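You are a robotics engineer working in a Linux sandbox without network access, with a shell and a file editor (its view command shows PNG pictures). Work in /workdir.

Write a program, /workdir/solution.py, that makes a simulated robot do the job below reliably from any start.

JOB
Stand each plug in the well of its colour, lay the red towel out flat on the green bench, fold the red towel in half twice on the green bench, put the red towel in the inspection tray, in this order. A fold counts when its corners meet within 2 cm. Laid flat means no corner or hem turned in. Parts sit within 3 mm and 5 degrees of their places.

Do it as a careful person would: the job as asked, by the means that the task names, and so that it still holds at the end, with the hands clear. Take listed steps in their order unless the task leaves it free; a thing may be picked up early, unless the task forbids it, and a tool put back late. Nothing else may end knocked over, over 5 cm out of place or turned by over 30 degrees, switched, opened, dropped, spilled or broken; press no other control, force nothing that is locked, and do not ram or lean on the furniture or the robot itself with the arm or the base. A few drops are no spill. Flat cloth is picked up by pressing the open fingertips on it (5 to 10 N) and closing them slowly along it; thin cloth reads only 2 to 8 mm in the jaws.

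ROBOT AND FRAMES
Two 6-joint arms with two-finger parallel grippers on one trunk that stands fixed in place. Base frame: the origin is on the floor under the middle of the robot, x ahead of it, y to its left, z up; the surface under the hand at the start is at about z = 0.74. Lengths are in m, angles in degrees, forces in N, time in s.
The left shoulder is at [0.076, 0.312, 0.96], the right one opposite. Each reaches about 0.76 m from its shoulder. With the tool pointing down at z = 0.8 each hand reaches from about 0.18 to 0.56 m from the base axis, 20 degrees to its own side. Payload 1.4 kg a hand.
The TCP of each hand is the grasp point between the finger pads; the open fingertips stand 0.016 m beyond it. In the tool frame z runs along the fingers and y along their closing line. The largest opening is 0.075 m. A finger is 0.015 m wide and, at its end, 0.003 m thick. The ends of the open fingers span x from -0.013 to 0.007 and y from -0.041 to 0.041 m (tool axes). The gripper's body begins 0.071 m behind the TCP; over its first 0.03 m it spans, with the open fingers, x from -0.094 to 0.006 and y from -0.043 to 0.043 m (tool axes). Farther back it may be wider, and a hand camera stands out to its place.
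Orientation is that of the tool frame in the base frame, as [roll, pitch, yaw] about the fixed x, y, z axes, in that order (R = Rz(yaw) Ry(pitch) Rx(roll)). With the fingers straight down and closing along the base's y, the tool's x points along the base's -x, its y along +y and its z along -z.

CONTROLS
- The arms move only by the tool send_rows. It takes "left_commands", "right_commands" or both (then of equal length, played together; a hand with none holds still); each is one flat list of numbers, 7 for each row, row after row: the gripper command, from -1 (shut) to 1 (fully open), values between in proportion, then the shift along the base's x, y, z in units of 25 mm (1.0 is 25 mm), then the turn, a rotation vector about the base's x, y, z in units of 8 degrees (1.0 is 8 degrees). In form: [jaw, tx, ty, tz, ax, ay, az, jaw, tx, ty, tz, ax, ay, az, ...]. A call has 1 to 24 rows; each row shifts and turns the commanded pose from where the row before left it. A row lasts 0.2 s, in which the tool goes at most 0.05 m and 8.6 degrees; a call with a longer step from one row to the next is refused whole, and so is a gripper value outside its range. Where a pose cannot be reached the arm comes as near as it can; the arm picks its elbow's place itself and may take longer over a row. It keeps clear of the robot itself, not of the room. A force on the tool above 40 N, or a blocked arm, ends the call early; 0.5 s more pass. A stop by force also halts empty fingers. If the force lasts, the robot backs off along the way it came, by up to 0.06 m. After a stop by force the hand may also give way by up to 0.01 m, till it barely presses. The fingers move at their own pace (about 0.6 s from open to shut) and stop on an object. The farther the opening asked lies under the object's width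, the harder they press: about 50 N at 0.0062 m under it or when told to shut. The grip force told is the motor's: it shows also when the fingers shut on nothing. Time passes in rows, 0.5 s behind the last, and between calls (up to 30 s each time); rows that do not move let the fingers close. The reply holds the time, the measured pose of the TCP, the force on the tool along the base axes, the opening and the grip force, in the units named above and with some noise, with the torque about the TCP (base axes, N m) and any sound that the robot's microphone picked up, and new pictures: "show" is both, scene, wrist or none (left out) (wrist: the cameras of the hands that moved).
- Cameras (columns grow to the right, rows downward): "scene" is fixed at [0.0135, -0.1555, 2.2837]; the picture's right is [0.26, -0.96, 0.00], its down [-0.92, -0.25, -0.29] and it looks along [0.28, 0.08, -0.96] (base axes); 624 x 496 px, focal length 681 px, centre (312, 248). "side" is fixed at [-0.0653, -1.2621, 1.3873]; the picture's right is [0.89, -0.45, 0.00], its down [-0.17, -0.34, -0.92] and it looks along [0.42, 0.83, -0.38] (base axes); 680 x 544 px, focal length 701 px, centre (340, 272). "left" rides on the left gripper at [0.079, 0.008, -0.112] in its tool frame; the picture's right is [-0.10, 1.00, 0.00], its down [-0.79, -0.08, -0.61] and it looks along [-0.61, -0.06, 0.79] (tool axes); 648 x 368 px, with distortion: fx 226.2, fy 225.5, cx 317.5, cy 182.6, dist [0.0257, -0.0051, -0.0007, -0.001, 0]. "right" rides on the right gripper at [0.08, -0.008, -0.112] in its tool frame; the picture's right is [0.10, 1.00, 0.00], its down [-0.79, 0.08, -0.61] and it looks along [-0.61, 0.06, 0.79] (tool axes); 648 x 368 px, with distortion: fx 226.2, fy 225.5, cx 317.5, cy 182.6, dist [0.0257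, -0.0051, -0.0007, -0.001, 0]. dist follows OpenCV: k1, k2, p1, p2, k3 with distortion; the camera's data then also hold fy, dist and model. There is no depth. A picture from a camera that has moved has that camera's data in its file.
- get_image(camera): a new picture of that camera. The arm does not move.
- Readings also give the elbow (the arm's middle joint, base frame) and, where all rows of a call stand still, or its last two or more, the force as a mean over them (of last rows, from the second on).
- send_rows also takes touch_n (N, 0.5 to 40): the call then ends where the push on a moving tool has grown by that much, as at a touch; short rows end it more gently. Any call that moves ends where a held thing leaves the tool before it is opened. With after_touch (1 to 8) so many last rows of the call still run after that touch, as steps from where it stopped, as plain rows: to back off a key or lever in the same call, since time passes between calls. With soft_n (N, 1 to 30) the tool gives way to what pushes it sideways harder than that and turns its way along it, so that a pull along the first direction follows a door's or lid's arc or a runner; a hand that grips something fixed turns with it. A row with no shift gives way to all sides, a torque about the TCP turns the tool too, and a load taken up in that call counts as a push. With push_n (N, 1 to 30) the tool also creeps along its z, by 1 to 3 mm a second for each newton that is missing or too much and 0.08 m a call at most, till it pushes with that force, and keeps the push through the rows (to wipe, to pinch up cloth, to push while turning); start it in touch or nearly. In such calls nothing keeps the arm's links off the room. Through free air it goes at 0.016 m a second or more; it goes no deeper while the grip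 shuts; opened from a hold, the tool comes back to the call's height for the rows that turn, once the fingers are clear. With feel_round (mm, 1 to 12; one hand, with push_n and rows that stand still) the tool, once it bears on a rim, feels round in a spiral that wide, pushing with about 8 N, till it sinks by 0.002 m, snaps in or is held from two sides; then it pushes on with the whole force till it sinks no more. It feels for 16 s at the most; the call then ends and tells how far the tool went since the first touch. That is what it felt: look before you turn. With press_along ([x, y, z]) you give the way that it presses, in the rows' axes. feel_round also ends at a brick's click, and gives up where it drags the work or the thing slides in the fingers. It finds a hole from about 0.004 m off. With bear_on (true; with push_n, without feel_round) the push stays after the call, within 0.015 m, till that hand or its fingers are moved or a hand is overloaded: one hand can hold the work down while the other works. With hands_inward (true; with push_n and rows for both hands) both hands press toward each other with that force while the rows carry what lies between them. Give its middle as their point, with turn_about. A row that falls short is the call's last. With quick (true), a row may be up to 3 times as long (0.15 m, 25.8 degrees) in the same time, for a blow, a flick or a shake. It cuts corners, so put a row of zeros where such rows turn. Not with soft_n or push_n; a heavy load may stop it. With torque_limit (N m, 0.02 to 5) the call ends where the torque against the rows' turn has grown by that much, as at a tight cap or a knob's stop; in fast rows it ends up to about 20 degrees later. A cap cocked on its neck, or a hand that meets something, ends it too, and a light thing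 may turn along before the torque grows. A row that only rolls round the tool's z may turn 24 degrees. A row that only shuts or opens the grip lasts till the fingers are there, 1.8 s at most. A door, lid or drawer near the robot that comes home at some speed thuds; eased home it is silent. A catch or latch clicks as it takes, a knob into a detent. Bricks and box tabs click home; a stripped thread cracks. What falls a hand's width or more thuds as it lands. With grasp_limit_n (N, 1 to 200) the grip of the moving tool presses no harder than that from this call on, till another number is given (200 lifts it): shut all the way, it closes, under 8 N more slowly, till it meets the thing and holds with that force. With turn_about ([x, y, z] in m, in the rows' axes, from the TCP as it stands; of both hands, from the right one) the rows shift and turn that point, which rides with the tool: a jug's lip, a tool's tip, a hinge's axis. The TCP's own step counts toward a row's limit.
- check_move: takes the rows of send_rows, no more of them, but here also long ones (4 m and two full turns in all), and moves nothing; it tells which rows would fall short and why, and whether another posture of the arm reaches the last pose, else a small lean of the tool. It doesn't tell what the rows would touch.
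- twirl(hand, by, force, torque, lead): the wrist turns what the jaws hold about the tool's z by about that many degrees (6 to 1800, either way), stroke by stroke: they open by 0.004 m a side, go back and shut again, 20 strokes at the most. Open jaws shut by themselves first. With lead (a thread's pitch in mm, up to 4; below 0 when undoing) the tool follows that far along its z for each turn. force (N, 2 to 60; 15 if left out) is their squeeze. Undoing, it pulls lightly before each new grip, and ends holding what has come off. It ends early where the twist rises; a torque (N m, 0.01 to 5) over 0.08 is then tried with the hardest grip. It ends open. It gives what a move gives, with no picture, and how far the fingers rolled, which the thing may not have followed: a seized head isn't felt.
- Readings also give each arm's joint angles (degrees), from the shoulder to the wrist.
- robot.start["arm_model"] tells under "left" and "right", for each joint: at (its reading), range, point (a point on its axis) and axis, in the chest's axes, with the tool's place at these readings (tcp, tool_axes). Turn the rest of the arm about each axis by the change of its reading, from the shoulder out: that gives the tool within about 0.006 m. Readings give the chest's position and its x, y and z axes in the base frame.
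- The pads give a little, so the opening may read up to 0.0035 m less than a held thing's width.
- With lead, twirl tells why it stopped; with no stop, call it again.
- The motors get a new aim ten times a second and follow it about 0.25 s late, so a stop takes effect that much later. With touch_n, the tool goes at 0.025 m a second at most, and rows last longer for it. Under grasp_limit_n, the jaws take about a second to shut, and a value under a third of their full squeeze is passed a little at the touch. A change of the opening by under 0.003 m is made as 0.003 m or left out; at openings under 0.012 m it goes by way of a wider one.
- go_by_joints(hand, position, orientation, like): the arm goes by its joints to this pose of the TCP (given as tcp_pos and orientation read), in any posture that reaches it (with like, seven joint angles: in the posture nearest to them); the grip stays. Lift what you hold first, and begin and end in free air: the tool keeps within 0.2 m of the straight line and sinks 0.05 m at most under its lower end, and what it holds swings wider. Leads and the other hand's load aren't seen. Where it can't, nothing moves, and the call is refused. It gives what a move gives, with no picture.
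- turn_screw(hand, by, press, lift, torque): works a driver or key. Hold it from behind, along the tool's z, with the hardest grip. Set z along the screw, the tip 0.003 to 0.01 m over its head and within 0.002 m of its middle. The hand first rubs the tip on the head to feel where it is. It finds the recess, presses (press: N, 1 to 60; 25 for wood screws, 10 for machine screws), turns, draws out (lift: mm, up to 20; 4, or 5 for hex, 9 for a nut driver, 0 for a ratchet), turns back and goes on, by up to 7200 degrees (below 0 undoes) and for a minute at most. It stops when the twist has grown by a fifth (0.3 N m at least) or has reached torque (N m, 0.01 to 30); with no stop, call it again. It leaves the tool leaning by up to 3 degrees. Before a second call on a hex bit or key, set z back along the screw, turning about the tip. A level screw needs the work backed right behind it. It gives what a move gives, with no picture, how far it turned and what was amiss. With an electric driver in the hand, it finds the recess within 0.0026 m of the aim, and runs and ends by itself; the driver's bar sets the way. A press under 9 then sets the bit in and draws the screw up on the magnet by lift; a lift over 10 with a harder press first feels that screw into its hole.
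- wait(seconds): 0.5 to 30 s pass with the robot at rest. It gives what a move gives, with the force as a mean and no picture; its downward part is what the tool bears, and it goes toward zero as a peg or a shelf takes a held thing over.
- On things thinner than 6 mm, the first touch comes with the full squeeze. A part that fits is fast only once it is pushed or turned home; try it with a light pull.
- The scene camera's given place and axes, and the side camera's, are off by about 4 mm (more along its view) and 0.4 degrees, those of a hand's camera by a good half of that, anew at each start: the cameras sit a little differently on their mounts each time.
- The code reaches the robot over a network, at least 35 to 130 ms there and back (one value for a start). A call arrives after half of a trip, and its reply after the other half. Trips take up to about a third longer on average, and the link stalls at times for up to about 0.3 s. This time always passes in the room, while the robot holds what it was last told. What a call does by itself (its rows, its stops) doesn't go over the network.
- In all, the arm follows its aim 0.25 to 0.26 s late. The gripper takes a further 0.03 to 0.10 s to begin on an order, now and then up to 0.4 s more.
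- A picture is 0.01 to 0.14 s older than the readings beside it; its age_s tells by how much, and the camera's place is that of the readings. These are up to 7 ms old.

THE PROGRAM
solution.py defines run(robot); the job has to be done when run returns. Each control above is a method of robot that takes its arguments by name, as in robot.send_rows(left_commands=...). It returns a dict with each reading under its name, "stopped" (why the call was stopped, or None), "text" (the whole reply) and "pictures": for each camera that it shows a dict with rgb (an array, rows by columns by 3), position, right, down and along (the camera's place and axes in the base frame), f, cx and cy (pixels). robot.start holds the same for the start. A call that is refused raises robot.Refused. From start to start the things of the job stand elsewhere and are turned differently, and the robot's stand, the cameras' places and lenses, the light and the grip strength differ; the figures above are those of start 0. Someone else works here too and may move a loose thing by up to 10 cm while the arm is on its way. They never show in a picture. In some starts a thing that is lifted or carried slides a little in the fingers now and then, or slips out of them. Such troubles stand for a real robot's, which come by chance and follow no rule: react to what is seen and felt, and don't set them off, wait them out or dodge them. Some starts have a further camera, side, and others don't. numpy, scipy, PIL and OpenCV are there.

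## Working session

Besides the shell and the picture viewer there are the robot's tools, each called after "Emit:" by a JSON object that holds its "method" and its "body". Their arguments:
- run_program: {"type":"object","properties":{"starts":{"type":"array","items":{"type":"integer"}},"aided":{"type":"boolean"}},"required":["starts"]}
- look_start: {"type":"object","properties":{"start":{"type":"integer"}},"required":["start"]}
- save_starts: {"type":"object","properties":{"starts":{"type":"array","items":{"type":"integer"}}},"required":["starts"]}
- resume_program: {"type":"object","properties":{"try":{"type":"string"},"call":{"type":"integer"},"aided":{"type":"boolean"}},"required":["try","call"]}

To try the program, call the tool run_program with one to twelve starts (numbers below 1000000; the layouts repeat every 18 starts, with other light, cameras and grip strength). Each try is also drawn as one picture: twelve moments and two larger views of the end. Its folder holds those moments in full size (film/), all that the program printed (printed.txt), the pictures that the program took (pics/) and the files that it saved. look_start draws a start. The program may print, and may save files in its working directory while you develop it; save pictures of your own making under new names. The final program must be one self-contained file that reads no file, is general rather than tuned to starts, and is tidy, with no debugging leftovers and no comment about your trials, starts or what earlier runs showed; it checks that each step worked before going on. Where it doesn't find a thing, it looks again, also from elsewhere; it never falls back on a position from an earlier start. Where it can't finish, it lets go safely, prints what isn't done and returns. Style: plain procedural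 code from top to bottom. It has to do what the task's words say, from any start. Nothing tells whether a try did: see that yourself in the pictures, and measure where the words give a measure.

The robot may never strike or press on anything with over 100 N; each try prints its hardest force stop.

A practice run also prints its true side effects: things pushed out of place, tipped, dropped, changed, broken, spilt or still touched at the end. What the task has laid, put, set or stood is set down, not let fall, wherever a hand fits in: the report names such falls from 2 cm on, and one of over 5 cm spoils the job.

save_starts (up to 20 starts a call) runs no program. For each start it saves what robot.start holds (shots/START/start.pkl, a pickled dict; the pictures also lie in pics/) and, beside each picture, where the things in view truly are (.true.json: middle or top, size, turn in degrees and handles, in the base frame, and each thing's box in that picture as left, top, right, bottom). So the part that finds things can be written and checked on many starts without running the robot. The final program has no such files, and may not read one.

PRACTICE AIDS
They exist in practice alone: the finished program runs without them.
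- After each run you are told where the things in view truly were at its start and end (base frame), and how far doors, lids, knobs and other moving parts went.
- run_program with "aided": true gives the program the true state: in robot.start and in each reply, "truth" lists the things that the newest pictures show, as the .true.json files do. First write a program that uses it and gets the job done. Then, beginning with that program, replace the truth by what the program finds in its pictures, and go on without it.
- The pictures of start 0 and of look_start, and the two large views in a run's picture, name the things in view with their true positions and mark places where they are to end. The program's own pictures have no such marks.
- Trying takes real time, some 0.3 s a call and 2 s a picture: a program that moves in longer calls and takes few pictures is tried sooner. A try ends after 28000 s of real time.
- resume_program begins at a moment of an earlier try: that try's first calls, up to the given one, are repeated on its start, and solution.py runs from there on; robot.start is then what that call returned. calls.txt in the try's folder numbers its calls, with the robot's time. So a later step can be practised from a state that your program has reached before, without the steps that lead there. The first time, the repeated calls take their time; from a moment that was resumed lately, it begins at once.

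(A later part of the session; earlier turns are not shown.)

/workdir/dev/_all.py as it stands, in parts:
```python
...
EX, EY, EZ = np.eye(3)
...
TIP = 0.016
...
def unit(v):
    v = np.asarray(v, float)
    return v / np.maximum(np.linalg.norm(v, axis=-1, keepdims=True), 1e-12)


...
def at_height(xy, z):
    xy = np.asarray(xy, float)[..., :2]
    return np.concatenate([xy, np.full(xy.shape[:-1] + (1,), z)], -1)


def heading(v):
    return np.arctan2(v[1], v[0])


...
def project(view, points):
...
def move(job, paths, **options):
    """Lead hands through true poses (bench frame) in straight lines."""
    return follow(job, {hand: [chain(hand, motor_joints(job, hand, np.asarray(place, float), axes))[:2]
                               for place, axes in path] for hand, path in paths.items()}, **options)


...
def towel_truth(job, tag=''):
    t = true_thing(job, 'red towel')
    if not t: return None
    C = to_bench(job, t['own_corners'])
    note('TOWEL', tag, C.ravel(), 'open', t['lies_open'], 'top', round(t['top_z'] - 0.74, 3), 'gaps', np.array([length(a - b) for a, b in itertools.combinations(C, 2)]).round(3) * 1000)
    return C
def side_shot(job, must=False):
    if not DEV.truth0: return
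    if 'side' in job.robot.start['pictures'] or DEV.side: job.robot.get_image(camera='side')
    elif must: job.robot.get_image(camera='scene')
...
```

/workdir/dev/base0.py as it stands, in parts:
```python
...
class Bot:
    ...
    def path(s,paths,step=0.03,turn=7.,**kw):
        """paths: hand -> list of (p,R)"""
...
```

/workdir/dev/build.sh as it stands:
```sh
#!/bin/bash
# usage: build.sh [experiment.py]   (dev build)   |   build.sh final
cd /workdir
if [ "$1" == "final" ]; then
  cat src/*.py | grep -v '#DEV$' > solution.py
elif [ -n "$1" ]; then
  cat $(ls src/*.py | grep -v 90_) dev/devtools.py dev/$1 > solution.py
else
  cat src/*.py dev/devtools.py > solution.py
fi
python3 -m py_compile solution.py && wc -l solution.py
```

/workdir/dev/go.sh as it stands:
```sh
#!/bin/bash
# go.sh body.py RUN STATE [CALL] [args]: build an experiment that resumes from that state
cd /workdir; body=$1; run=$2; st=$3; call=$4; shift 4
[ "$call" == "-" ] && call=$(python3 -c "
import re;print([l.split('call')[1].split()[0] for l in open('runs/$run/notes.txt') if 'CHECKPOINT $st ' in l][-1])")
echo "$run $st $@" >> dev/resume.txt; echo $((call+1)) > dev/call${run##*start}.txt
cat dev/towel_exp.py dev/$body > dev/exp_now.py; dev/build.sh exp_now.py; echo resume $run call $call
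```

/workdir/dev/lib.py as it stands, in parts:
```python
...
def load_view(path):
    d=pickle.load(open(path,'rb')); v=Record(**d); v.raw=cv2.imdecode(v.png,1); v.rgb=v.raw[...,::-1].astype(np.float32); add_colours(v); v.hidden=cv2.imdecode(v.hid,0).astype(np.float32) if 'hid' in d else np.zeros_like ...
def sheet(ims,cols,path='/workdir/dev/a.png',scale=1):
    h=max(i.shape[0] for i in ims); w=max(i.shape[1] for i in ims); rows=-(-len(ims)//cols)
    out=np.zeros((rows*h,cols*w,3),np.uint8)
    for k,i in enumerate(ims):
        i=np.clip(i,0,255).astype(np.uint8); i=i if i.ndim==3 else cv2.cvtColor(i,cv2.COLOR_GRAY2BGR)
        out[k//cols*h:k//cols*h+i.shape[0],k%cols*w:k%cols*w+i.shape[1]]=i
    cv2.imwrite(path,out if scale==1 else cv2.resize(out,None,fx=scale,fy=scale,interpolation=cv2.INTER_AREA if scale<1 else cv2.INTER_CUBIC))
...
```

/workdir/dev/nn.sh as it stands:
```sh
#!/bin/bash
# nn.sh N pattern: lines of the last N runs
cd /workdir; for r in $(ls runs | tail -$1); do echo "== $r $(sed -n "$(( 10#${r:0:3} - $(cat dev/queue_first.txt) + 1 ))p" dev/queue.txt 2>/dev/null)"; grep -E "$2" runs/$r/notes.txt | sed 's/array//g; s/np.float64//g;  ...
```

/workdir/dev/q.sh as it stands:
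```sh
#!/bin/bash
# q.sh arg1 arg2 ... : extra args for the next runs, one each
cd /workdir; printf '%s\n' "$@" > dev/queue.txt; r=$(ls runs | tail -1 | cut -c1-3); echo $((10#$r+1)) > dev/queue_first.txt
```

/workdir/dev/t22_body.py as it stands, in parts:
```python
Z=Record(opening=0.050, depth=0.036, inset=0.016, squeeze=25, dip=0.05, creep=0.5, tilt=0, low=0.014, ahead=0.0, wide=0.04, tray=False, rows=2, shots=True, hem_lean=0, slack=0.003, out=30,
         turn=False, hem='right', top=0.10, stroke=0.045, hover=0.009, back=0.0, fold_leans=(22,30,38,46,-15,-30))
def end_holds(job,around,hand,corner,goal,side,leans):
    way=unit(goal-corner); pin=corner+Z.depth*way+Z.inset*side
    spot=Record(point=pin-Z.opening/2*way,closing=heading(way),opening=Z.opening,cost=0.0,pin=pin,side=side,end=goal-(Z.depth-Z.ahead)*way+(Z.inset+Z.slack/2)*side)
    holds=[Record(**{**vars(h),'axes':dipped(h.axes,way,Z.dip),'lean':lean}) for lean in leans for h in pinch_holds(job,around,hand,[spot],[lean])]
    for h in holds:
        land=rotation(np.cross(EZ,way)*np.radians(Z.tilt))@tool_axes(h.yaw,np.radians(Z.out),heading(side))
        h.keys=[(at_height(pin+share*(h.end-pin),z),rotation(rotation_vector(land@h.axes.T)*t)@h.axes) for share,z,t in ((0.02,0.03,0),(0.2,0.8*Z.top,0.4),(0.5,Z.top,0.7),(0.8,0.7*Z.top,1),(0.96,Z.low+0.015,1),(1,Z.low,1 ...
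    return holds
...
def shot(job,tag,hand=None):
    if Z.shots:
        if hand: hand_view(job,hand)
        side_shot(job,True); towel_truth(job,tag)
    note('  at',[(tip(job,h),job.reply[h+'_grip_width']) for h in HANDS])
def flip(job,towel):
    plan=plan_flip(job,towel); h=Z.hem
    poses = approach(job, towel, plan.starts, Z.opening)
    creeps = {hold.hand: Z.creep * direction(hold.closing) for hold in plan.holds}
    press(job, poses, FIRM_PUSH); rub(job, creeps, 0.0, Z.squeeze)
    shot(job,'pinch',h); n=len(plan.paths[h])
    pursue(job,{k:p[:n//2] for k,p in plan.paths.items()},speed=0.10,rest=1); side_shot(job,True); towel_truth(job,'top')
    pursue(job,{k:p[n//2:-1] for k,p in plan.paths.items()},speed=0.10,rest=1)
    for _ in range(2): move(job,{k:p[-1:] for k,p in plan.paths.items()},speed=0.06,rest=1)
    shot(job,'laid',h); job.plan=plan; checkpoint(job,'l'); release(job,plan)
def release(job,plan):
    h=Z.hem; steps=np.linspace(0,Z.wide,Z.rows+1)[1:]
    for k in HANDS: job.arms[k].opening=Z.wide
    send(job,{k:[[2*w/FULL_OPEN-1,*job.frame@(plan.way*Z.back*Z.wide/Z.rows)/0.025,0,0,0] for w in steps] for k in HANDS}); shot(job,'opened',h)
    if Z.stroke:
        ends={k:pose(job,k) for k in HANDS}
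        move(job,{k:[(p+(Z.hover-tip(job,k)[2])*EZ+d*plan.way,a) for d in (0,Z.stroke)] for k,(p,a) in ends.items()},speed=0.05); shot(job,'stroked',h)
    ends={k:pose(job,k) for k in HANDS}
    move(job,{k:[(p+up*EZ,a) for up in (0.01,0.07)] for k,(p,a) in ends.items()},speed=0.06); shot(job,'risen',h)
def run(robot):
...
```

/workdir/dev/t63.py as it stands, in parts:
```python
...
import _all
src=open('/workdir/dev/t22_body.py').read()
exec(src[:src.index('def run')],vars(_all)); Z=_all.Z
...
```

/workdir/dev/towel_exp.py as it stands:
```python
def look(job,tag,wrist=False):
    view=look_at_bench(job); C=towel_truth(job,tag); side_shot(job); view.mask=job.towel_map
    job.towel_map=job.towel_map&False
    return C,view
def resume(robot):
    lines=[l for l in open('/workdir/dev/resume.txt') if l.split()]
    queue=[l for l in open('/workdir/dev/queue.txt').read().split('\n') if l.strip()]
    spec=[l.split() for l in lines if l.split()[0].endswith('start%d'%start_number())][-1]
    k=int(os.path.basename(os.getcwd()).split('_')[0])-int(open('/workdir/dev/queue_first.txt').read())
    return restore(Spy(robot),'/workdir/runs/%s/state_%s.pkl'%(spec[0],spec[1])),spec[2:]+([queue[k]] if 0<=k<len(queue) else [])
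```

View /workdir/dev/a.png

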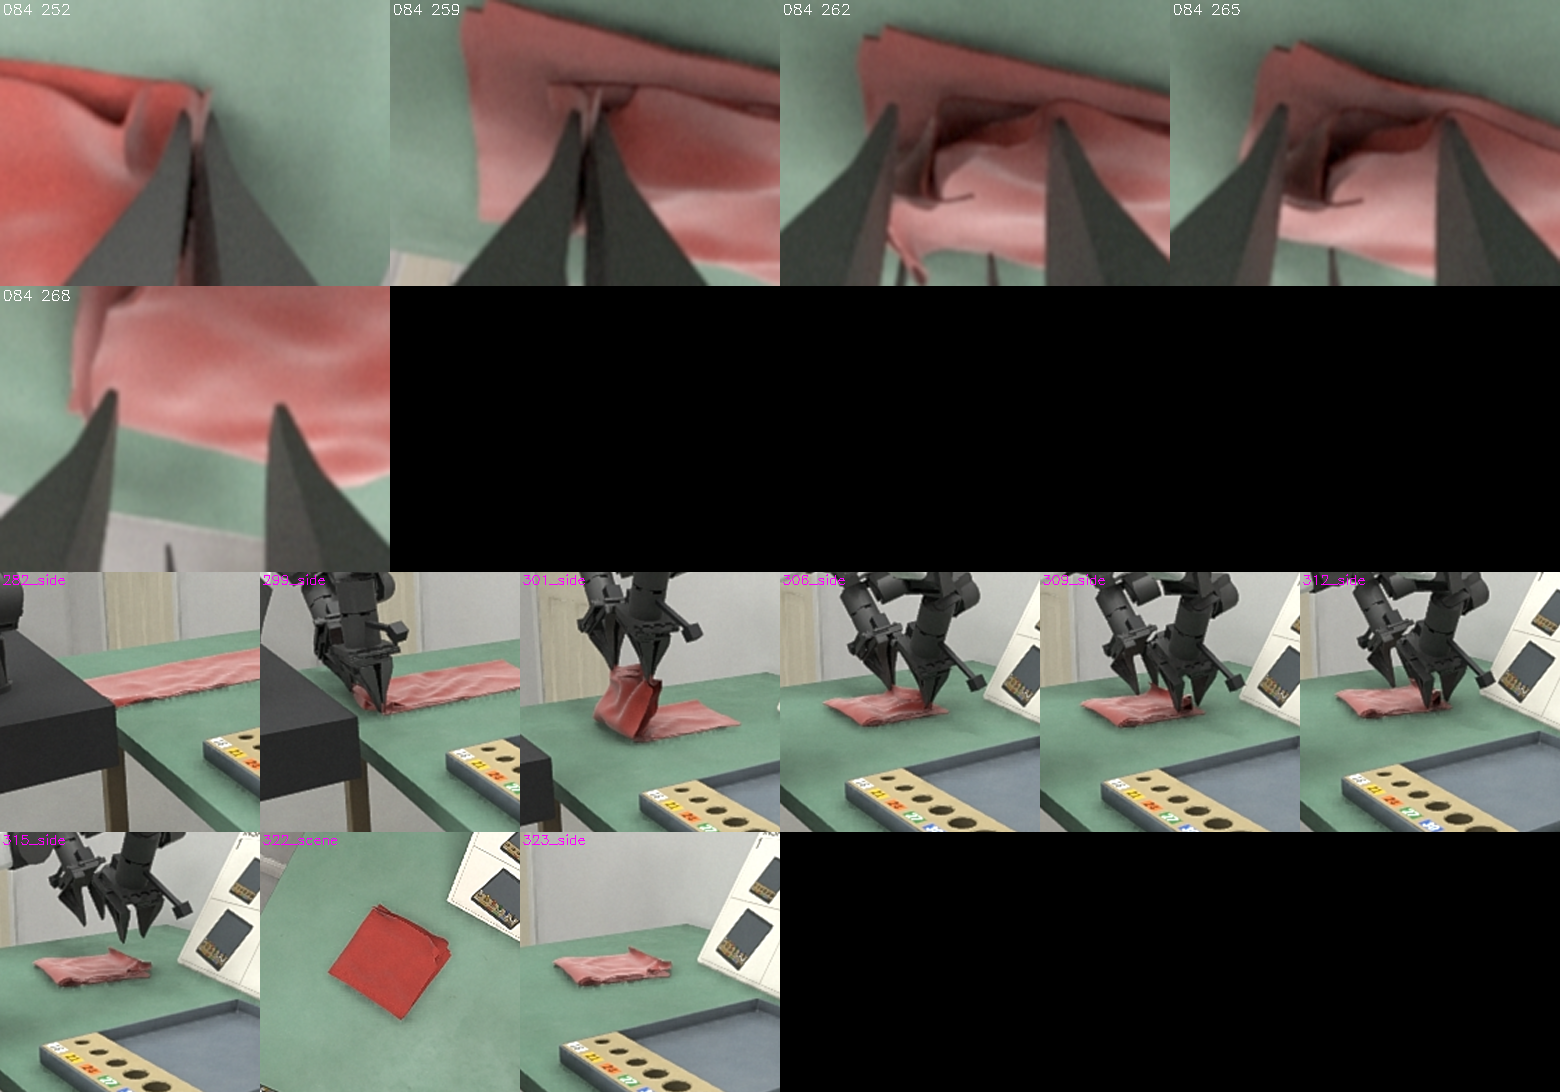

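```bash
cd /workdir; python3 - <<'E'
s=open('dev/t22_body.py').read()
s=s.replace("turn=False, hem='right',","turn=False, hem='right', aside=0.014, fold_depth=0.036, fold_opening=0.050, away=((0.0,0.01),(0.0,0.07)), iron=False,")
s=s.replace("stroke=0.045","stroke=0")
s=s.replace("""    way=unit(goal-corner); pin=corner+Z.depth*way+Z.inset*side
    spot=Record(point=pin-Z.opening/2*way,closing=heading(way),opening=Z.opening,cost=0.0,pin=pin,side=side,end=goal-(Z.depth-Z.ahead)*way+(Z.inset+Z.slack/2)*side)""",
"""    depth=Z.depth if hand==Z.hem else Z.fold_depth
    way=unit(goal-corner); pin=corner+depth*way+Z.inset*side
    spot=Record(point=pin-Z.opening/2*way,closing=heading(way),opening=Z.opening,cost=0.0,pin=pin,side=side,end=goal-(depth-Z.ahead)*way+(Z.inset+Z.slack/2-Z.aside*(1 if hand==Z.hem else -0.5))*side)""")
s=s.replace("""move(job,{k:[(p+up*EZ,a) for up in (0.01,0.07)] for k,(p,a) in ends.items()},speed=0.06); shot(job,'risen',h)""",
"""move(job,{k:[(p+on*plan.way+up*EZ,a) for on,up in Z.away] for k,(p,a) in ends.items()},speed=0.06); shot(job,'risen',h)""")
s=s.replace("    shot(job,'pinch',h); n=len","    n=len").replace("; side_shot(job,True); towel_truth(job,'top')","")
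open('dev/t22_body.py','w').write(s)
E
dev/go.sh t22_body.py 082_start41 h 234 ""; dev/q.sh "Z.wide=0.074;Z.back=0.3;Z.rows=4" "Z.wide=0.05;Z.away=((0.015,0.012),(0.05,0.016),(0.05,0.07))" "Z.low=0.028;Z.wide=0.06;Z.fold_depth=0.026;Z.away=((0.04,0.0),(0.04,0.07))"
```

```text
2609 solution.py
resume 082_start41 call 234
```

Emit:
{"method": "resume_program", "body": {"try": "082_start41", "call": 234, "aided": true}}

```text
start 41: the program ran to its end; ended at 479 s after 37 calls; force stops 0; side effects: kt white on the floor; kt yellow on the floor; kt orange on the floor; kt green on the floor; kt blue on the floor; kt black on the floor; picture: runs/085_start41/film.png
truly, at the start (base frame, m): white setting plug middle [0.359, 0.187, 0.768], turned -33.0 degrees; yellow setting plug middle [0.316, 0.2, 0.768], turned -112.0 degrees; orange setting plug middle [0.542, 0.149, 0.768], turned 27.0 degrees; green setting plug middle [0.463, 0.13, 0.768], turned -95.0 degrees; blue setting plug middle [0.477, 0.247, 0.768], turned -91.0 degrees; black setting plug middle [0.356, 0.131, 0.768], turned -125.0 degrees; red towel middle [0.462, -0.087, 0.76], its own corners [[0.484, -0.096, 0.741], [0.523, -0.2, 0.755], [0.392, -0.033, 0.741], [0.467, 0.024, 0.741]], 21% lying open; green bench top [0.598, -0.18, 0.74], turned -90.0 degrees; inspection tray top [0.497, -0.47, 0.744], turned -90.0 degrees; inspection tray middle [0.458, -0.47, 0.752], turned -90.0 degrees
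truly, at the end (base frame, m): yellow setting plug middle [0.302, 0.302, 0.01], turned 57.0 degrees; red towel middle [0.537, -0.012, 0.746], its own corners [[0.618, -0.092, 0.741], [0.614, -0.099, 0.741], [0.623, -0.09, 0.765], [0.604, -0.092, 0.752]], 26% lying open; green bench top [0.598, -0.18, 0.74], turned -90.0 degrees; inspection tray top [0.497, -0.47, 0.744], turned -90.0 degrees; inspection tray middle [0.458, -0.47, 0.752], turned -90.0 degrees
```

Emit:
{"method": "resume_program", "body": {"try": "082_start41", "call": 234, "aided": true}}

```text
start 41: the program ran to its end; ended at 481 s after 35 calls; force stops 0; side effects: kt white on the floor; kt yellow on the floor; kt orange on the floor; kt green on the floor; kt blue on the floor; kt black on the floor; picture: runs/086_start41/film.png
truly, at the start (base frame, m): white setting plug middle [0.359, 0.187, 0.768], turned -33.0 degrees; yellow setting plug middle [0.316, 0.2, 0.768], turned -112.0 degrees; orange setting plug middle [0.542, 0.149, 0.768], turned 27.0 degrees; green setting plug middle [0.463, 0.13, 0.768], turned -95.0 degrees; blue setting plug middle [0.477, 0.247, 0.768], turned -91.0 degrees; black setting plug middle [0.356, 0.131, 0.768], turned -125.0 degrees; red towel middle [0.462, -0.087, 0.76], its own corners [[0.484, -0.096, 0.741], [0.523, -0.2, 0.755], [0.392, -0.033, 0.741], [0.467, 0.024, 0.741]], 21% lying open; green bench top [0.598, -0.18, 0.74], turned -90.0 degrees; inspection tray top [0.497, -0.47, 0.744], turned -90.0 degrees; inspection tray middle [0.458, -0.47, 0.752], turned -90.0 degrees
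truly, at the end (base frame, m): yellow setting plug middle [0.302, 0.302, 0.01], turned 57.0 degrees; red towel middle [0.539, -0.011, 0.745], its own corners [[0.623, -0.088, 0.741], [0.617, -0.096, 0.741], [0.628, -0.086, 0.764], [0.602, -0.088, 0.763]], 25% lying open; green bench top [0.598, -0.18, 0.74], turned -90.0 degrees; inspection tray top [0.497, -0.47, 0.744], turned -90.0 degrees; inspection tray middle [0.458, -0.47, 0.752], turned -90.0 degrees
```

Emit:
{"method": "resume_program", "body": {"try": "082_start41", "call": 234, "aided": true}}

```text
start 41: the program crashed; ended at 429 s after 3 calls; force stops 0; side effects: kt white on the floor; kt yellow on the floor; kt orange on the floor; kt green on the floor; kt blue on the floor; kt black on the floor; picture: runs/087_start41/film.png
truly, at the start (base frame, m): white setting plug middle [0.359, 0.187, 0.768], turned -33.0 degrees; yellow setting plug middle [0.316, 0.2, 0.768], turned -112.0 degrees; orange setting plug middle [0.542, 0.149, 0.768], turned 27.0 degrees; green setting plug middle [0.463, 0.13, 0.768], turned -95.0 degrees; blue setting plug middle [0.477, 0.247, 0.768], turned -91.0 degrees; black setting plug middle [0.356, 0.131, 0.768], turned -125.0 degrees; red towel middle [0.462, -0.087, 0.76], its own corners [[0.484, -0.096, 0.741], [0.523, -0.2, 0.755], [0.392, -0.033, 0.741], [0.467, 0.024, 0.741]], 21% lying open; green bench top [0.598, -0.18, 0.74], turned -90.0 degrees; inspection tray top [0.497, -0.47, 0.744], turned -90.0 degrees; inspection tray middle [0.458, -0.47, 0.752], turned -90.0 degrees
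truly, at the end (base frame, m): yellow setting plug middle [0.302, 0.302, 0.01], turned 57.0 degrees; blue setting plug middle [0.218, 1.214, 0.013], turned -37.0 degrees; red towel middle [0.453, -0.007, 0.742], its own corners [[0.629, -0.087, 0.741], [0.627, -0.092, 0.741], [0.275, -0.092, 0.741], [0.28, -0.094, 0.741]], 50% lying open; green bench top [0.598, -0.18, 0.74], turned -90.0 degrees; inspection tray top [0.497, -0.47, 0.744], turned -90.0 degrees; inspection tray middle [0.458, -0.47, 0.752], turned -90.0 degrees
Traceback (most recent call last):
  File "solution.py", line 2607, in run
    else: towel=find_towel(job); has_shape(towel,1); checkpoint(job,'h'); flip(job,towel)
                                                                          ~~~~^^^^^^^^^^^
  File "solution.py", line 2582, in flip
    poses = approach(job, towel, plan.starts, Z.opening)
                                 ^^^^^^^^^^^
AttributeError: 'NoneType' object has no attribute 'starts'
```

```bash
cd /workdir; dev/nn.sh 3 "TOWEL|pinched|SHAPE| at "; cat dev/wc.py dev/multi.py
```

```text
== 085_start41 Z.wide=0.074;Z.back=0.3;Z.rows=4
[236] TOWEL look [ .031 .093 .001 .029 .088 .001 -.323 .088 .001 -.318 .086 .001] open 0.5 top 0.01 gaps [ 5. 354. 349. 352. 347. 5.]
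[237] SHAPE 1 .496 [172.111 175.144 35.744 357.987] 5.4771
[252] pinched left [-.284 .243 .018] F [-0.4, -1.1, 7.1] w .0043 41.2 [-.283 .231 .007]
[252] pinched right [-.281 .099 .018] F [-1.3, -1.7, 11.6] w .0034 28.2 [-0.28 .099 .002]
[258] TOWEL laid [ 0.02 .085 .001 .015 .078 .001 -.009 .086 .006 -.008 .089 .013] open 0.25 top .035 gaps [ 9. 29. 31. 26. 28. 8.]
[258] at [(([-.002, .238, .014]), .005), (([-.007, .096, .013]), .0031)]
[261] TOWEL opened [0.02 .088 .001 .016 .081 .001 .025 0.09 .025 .006 .088 .014] open 0.26 top 0.03 gaps [ 8. 25. 19. 27. 18. 22.]
[261] at [(([.021, .252, .012]), .0738), (([.014, .083, .009]), .0738)]
[264] TOWEL risen [0.02 .088 .001 .016 .081 .001 .025 0.09 .025 .006 .088 .012] open 0.26 top 0.03 gaps [ 8. 25. 18. 27. 16. 23.]
[264] at [(([.018, .256, .072]), .0738), (([.013, .082, .078]), .0738)]
[270] TOWEL look [0.02 .088 .001 .016 .081 .001 .025 0.09 .025 .006 .088 .012] open 0.26 top 0.03 gaps [ 8. 25. 18. 27. 16. 23.]
[271] SHAPE 2 .244 [169.434 17.387 177.481 183.917] 11.7068
== 086_start41 Z.wide=0.05;Z.away=((0.015,0.012),(0.05,0.016),(0.05,0.07))
[236] TOWEL look [ .031 .093 .001 .029 .088 .001 -.323 .088 .001 -.318 .086 .001] open 0.5 top 0.01 gaps [ 5. 354. 349. 352. 347. 5.]
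[237] SHAPE 1 .496 [172.111 175.144 35.744 357.987] 5.4771
[251] pinched left [-.284 .243 .017] F [-1.0, 1.4, 9.6] w .0105 24.5 [-.284 .231 .007]
[251] pinched right [-.284 .099 .017] F [-0.7, 1.5, 9.8] w .0077 11.8 [-.284 .099 .001]
[257] TOWEL laid [ .025 .088 .002 .019 .081 .001 -.007 .087 .008 -.008 .092 .009] open 0.25 top .035 gaps [ 9. 33. 34. 28. 30. 5.]
[257] at [(([-.002, .239, .013]), .0102), (([-.005, .097, .015]), .0037)]
[260] TOWEL opened [.025 .092 .001 .019 .084 .001 .029 .094 .026 .003 .092 .023] open 0.25 top .026 gaps [10. 25. 31. 29. 28. 26.]
[260] at [(([.003, 0.25 , .012]), .0502), (([-.007, .081, .008]), .0496)]
[263] TOWEL risen [.025 .092 .001 .019 .084 .001 0.03 .094 .024 .004 .092 .023] open 0.25 top .024 gaps [10. 24. 30. 27. 28. 26.]
[263] at [(([.012, .267, 0.07 ]), .0502), (([-.015, .066, .063]), .0496)]
[268] TOWEL look [.025 .092 .001 .019 .084 .001 0.03 .094 .024 .004 .092 .023] open 0.25 top .024 gaps [10. 24. 30. 27. 28. 26.]
[269] SHAPE 2 .247 [167.302 171.435 178.574 185.158] 13.1284
== 087_start41 Z.low=0.028;Z.wide=0.06;Z.fold_depth=0.026;Z.away=((0.04,0.0),(0.04,0.07))
[236] TOWEL look [ .031 .093 .001 .029 .088 .001 -.323 .088 .001 -.318 .086 .001] open 0.5 top 0.01 gaps [ 5. 354. 349. 352. 347. 5.]
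[237] SHAPE 1 .496 [172.111 175.144 35.744 357.987] 5.4771
    poses = approach(job, towel, plan.starts, Z.opening)
                                 ^^^^^^^^^^^
AttributeError: 'NoneType' object has no attribute 'starts'
# wc.py cols RUN... : tight crops of the right wrist views round the fingertips
import sys,glob,pickle,cv2,numpy as np
sys.path.insert(0,'/workdir/dev')
from lib import *
cols=int(sys.argv[1]); ims=[]
for a in sys.argv[2:]:
    a=a.split(':'); cam=a[1] if len(a)>1 else 'right'
    for f in sorted(glob.glob('/workdir/runs/%s*/v/*_%s.pkl'%(a[0],cam)))[int(a[2]) if len(a)>2 else 0:]:
        v=load_view(f); p,ax=v.tool; c=project(v,p+TIP*ax[:,2])
        i=cv2.getRectSubPix(v.raw,(150,110),(float(c[0]),float(c[1])+5)); i=cv2.resize(i,None,fx=2.6,fy=2.6,interpolation=cv2.INTER_CUBIC)
        i=np.clip(255*(i/255.)**0.8,0,255).astype(np.uint8); cv2.putText(i,'%s %d'%(a[0],v.calls),(2,14),0,0.5,(255,255,255),1); ims.append(i)
sheet(ims,min(cols,len(ims)))
# multi.py N cams size first last : rows of crops for the last N runs
import sys,subprocess,cv2,numpy as np,os
n=int(sys.argv[1]); rows=[]
for r in sorted(os.listdir('/workdir/runs'))[-n:]:
    subprocess.run(['python3','/workdir/dev/tw.py',r,sys.argv[2],'20',*sys.argv[3:]],stdout=subprocess.DEVNULL); rows.append(cv2.imread('/workdir/dev/a.png'))
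w=max(r.shape[1] for r in rows); cv2.imwrite('/workdir/dev/a.png',np.vstack([np.pad(r,((0,0),(0,w-r.shape[1]),(0,0))) for r in rows]))
```

```bash
cd /workdir; python3 dev/wc.py 3 085:right:1 086:right:1; cp dev/a.png dev/b.png; python3 dev/tw.py 085_start41 side,scene 6 390 3 >/dev/null; cp dev/a.png dev/c.png; python3 -c "
import cv2,numpy as np
a,b=cv2.imread('dev/a.png'),cv2.imread('dev/b.png'); w=max(a.shape[1],b.shape[1]); f=lambda i:np.pad(i,((0,0),(0,w-i.shape[1]),(0,0))); cv2.imwrite('dev/a.png',np.vstack([f(b),f(a)]))"; cat dev/tw.py
```

```text
# tw.py RUN [cams] [cols] [size] [first] [last]: crops round the red towel
import cv2,glob,sys,numpy as np,os
a=sys.argv[1:]+[None]*6
r=a[0] if '_' in a[0] else sorted(os.listdir('/workdir/runs'))[-int(a[0])]; pat=a[1] or 'side,scene,left,right'; cols=int(a[2] or 6); S=int(a[3] or 250)
fs=sorted((f for p in pat.split(',') for f in glob.glob(f'/workdir/runs/{r}/pics/*{p}.png') if '/000_' not in f),key=lambda f:int(os.path.basename(f).split('_')[0]))
fs=fs[int(a[4] or 0):int(a[5]) if a[5] else None]; ims=[]
for f in fs:
    i=cv2.imread(f); g=i.astype(np.float32); red=(g[...,2]-g[...,1]-np.abs(g[...,1]-g[...,0]))/(g.sum(2)+30)>0.13
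    n,l,st,_=cv2.connectedComponentsWithStats(cv2.morphologyEx(red.astype(np.uint8),cv2.MORPH_CLOSE,np.ones((9,9))))
    if n>1:
        x,y,w,h,_=st[1+np.argmax(st[1:,4])]; s=max(w,h,150)*1.25; c=(x+w/2,y+h/2)
    else: s=max(i.shape[:2]); c=(i.shape[1]/2,i.shape[0]/2)
    k=S/s; o=cv2.warpAffine(cv2.GaussianBlur(i,(0,0),max(0.01,0.35/k if k<1 else 0.01)),np.array([[k,0,S/2-k*c[0]],[0,k,S/2-k*c[1]]]),(S,S),flags=cv2.INTER_CUBIC)
    cv2.putText(o,os.path.basename(f)[:-4],(2,12),0,0.45,(255,0,255),1); ims.append(o)
cols=min(cols,len(ims)); out=np.zeros((-(-len(ims)//cols)*S,cols*S,3),np.uint8)
for k,i in enumerate(ims): out[k//cols*S:(k//cols+1)*S,k%cols*S:(k%cols+1)*S]=i
cv2.imwrite('/workdir/dev/a.png',out); print(len(ims))
```

View /workdir/dev/a.png

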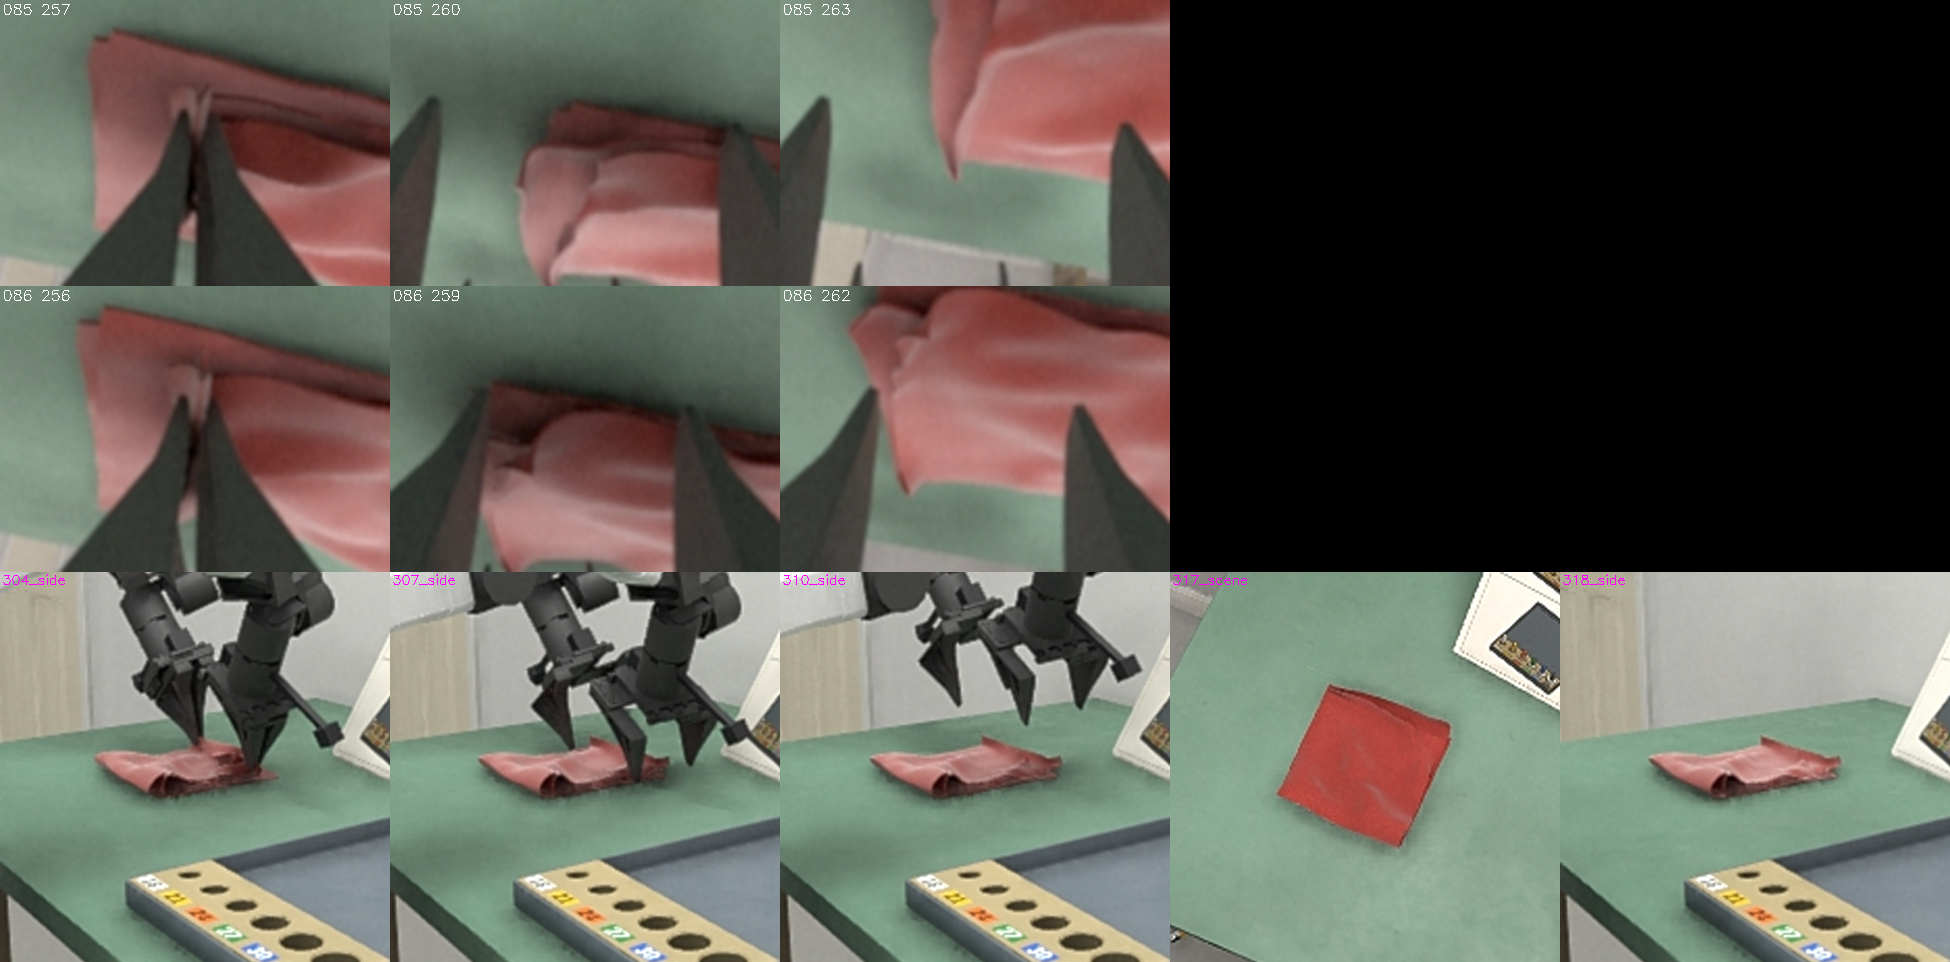

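```bash
cd /workdir; cat > dev/wu.py <<'E'
# wu.py cols scale RUN[:cam[:first]]... : upright crops of wrist views round the fingertips
import sys,glob,pickle,cv2,numpy as np
sys.path.insert(0,'/workdir/dev')
from lib import *
cols=int(sys.argv[1]); k=float(sys.argv[2]); ims=[]
for a in sys.argv[3:]:
    a=a.split(':'); cam=a[1] if len(a)>1 else 'right'
    for f in sorted(glob.glob('/workdir/runs/%s*/v/*_%s.pkl'%(a[0],cam)))[int(a[2]) if len(a)>2 else 0:]:
        v=load_view(f); p,ax=v.tool; t=p+TIP*ax[:,2]; c=project(v,at_height(t,0.012))
        i=cv2.getRectSubPix(v.raw,(200,110),(float(c[0])+15,float(c[1])))[::-1,::-1]; i=cv2.resize(i,None,fx=k,fy=k,interpolation=cv2.INTER_CUBIC)
        i=np.ascontiguousarray(np.clip(255*(i/255.)**0.7,0,255).astype(np.uint8)); cv2.putText(i,'%s %d'%(a[0],v.calls),(2,14),0,0.5,(255,255,255),1); ims.append(i)
sheet(ims,min(cols,len(ims)))
E
python3 dev/wu.py 3 3.2 084:right:2 085:right:1 086:right:1
```

```text
(no output)
```

View /workdir/dev/a.png

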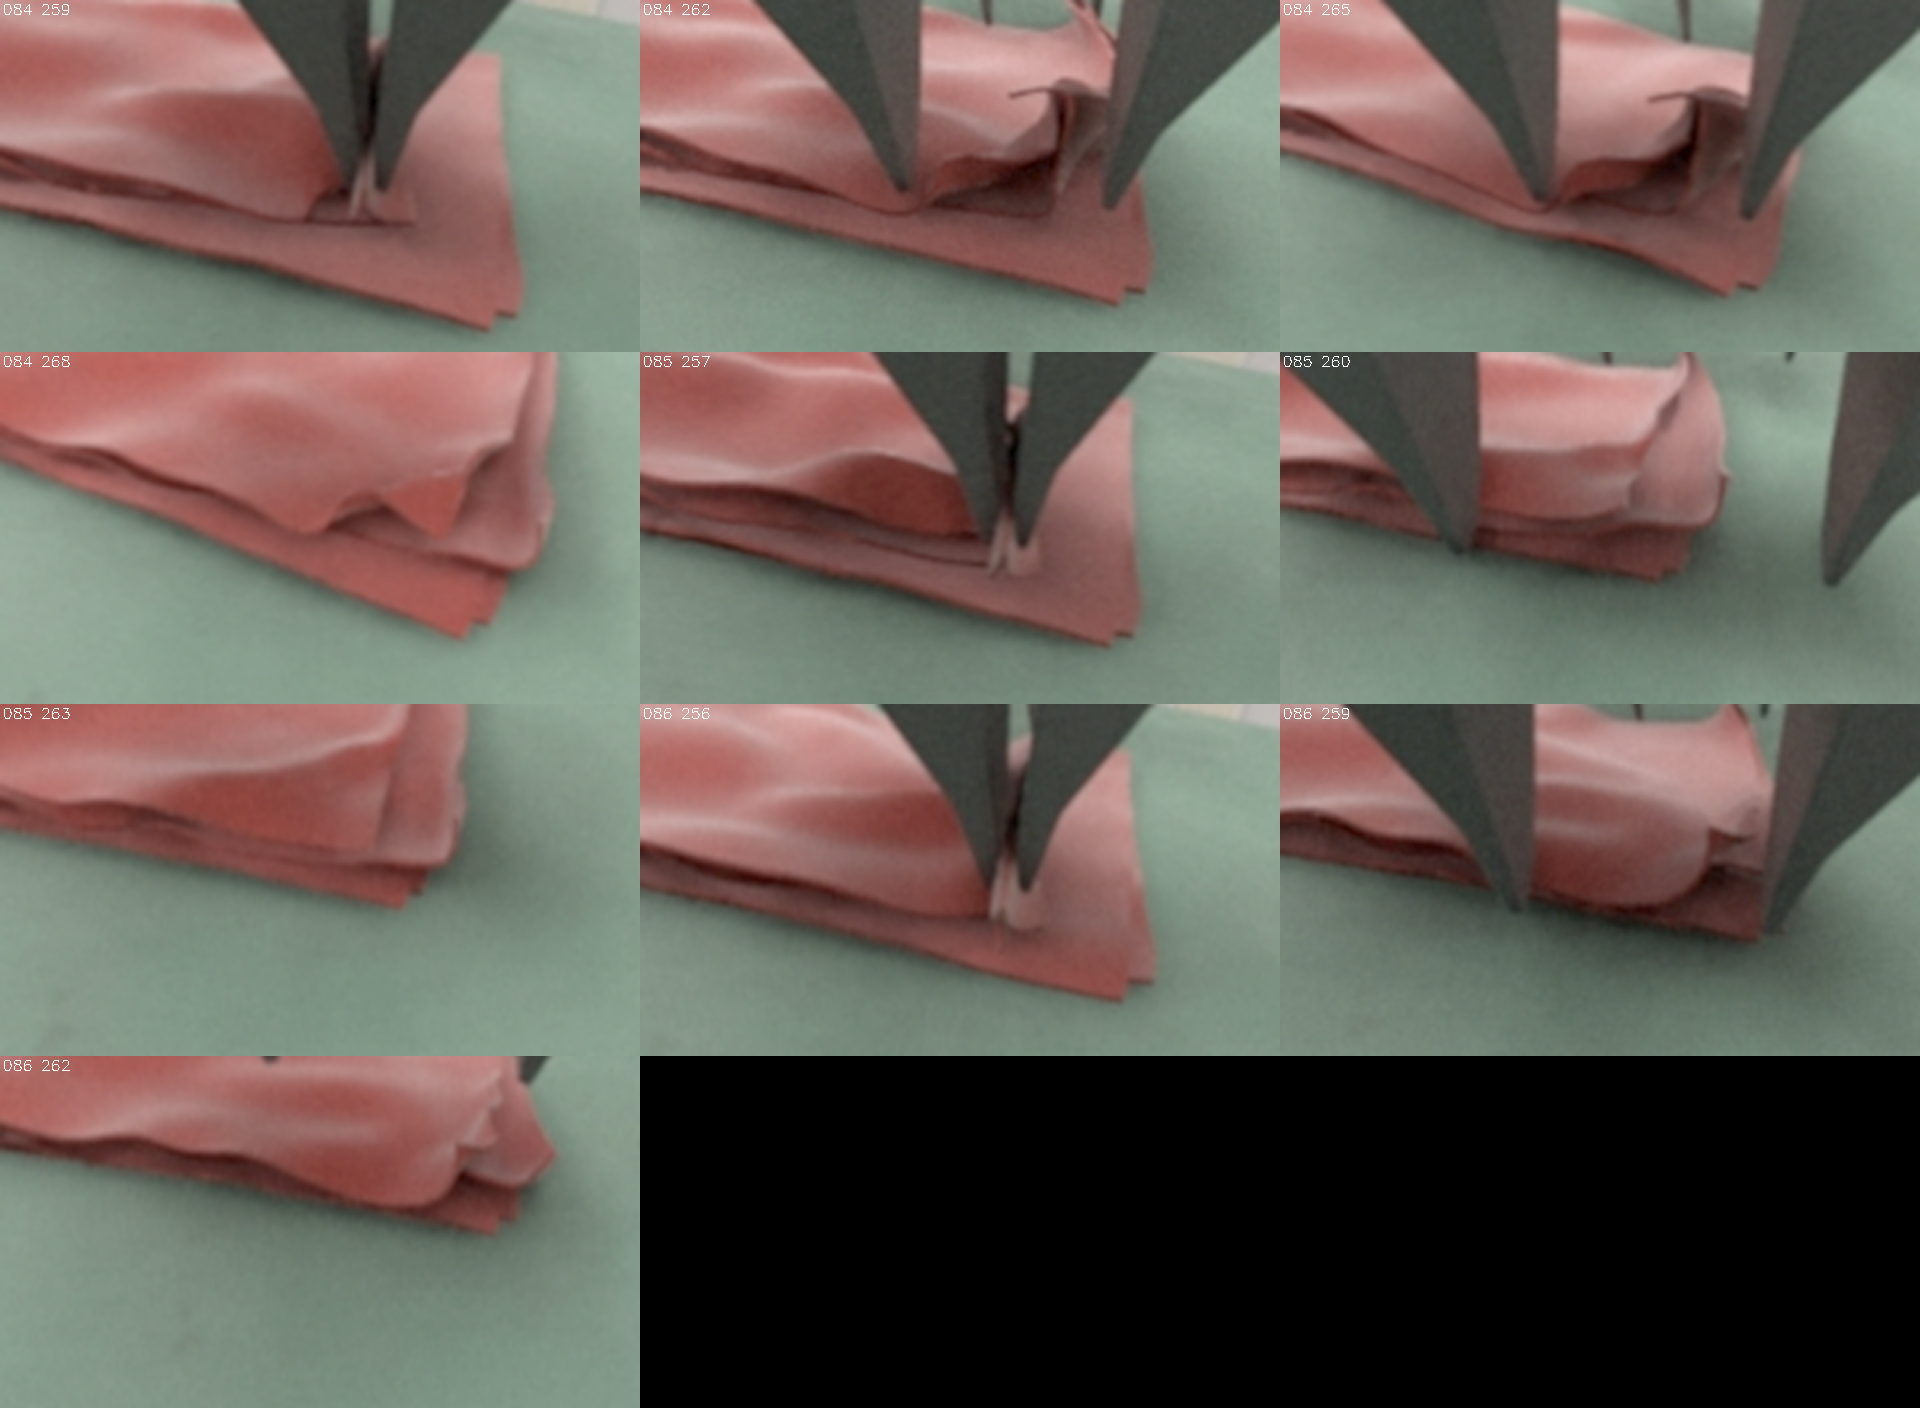

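```bash
cd /workdir; cat > dev/wf.py <<'E'
# wf.py cols scale RUN[:cam[:first[:last]]]... : upright crops of wrist views round the red
import sys,glob,pickle,cv2,numpy as np
sys.path.insert(0,'/workdir/dev')
from lib import *
cols=int(sys.argv[1]); k=float(sys.argv[2]); ims=[]
for a in sys.argv[3:]:
    a=a.split(':'); cam=a[1] if len(a)>1 else 'right'
    for f in sorted(glob.glob('/workdir/runs/%s*/v/*_%s.pkl'%(a[0],cam)))[int(a[2]) if len(a)>2 else 0:int(a[3]) if len(a)>3 else None]:
        v=load_view(f); r=np.argwhere(cv2.erode((v.red>0.5).astype(np.uint8),np.ones((5,5)))); c=(r.min(0)+r.max(0))/2
        i=cv2.getRectSubPix(v.raw,(440,170),(float(c[1]),float(c[0])))[::-1,::-1]; i=cv2.resize(i,None,fx=k,fy=k,interpolation=cv2.INTER_CUBIC)
        i=np.ascontiguousarray(np.clip(255*(i/255.)**0.7,0,255).astype(np.uint8)); cv2.putText(i,'%s %d'%(a[0],v.calls),(2,14),0,0.5,(255,255,255),1); ims.append(i)
sheet(ims,min(cols,len(ims)))
E
python3 dev/wf.py 2 2.1 084:right:1:3 085:right:1 086:right:1
```

```text
(no output)
```

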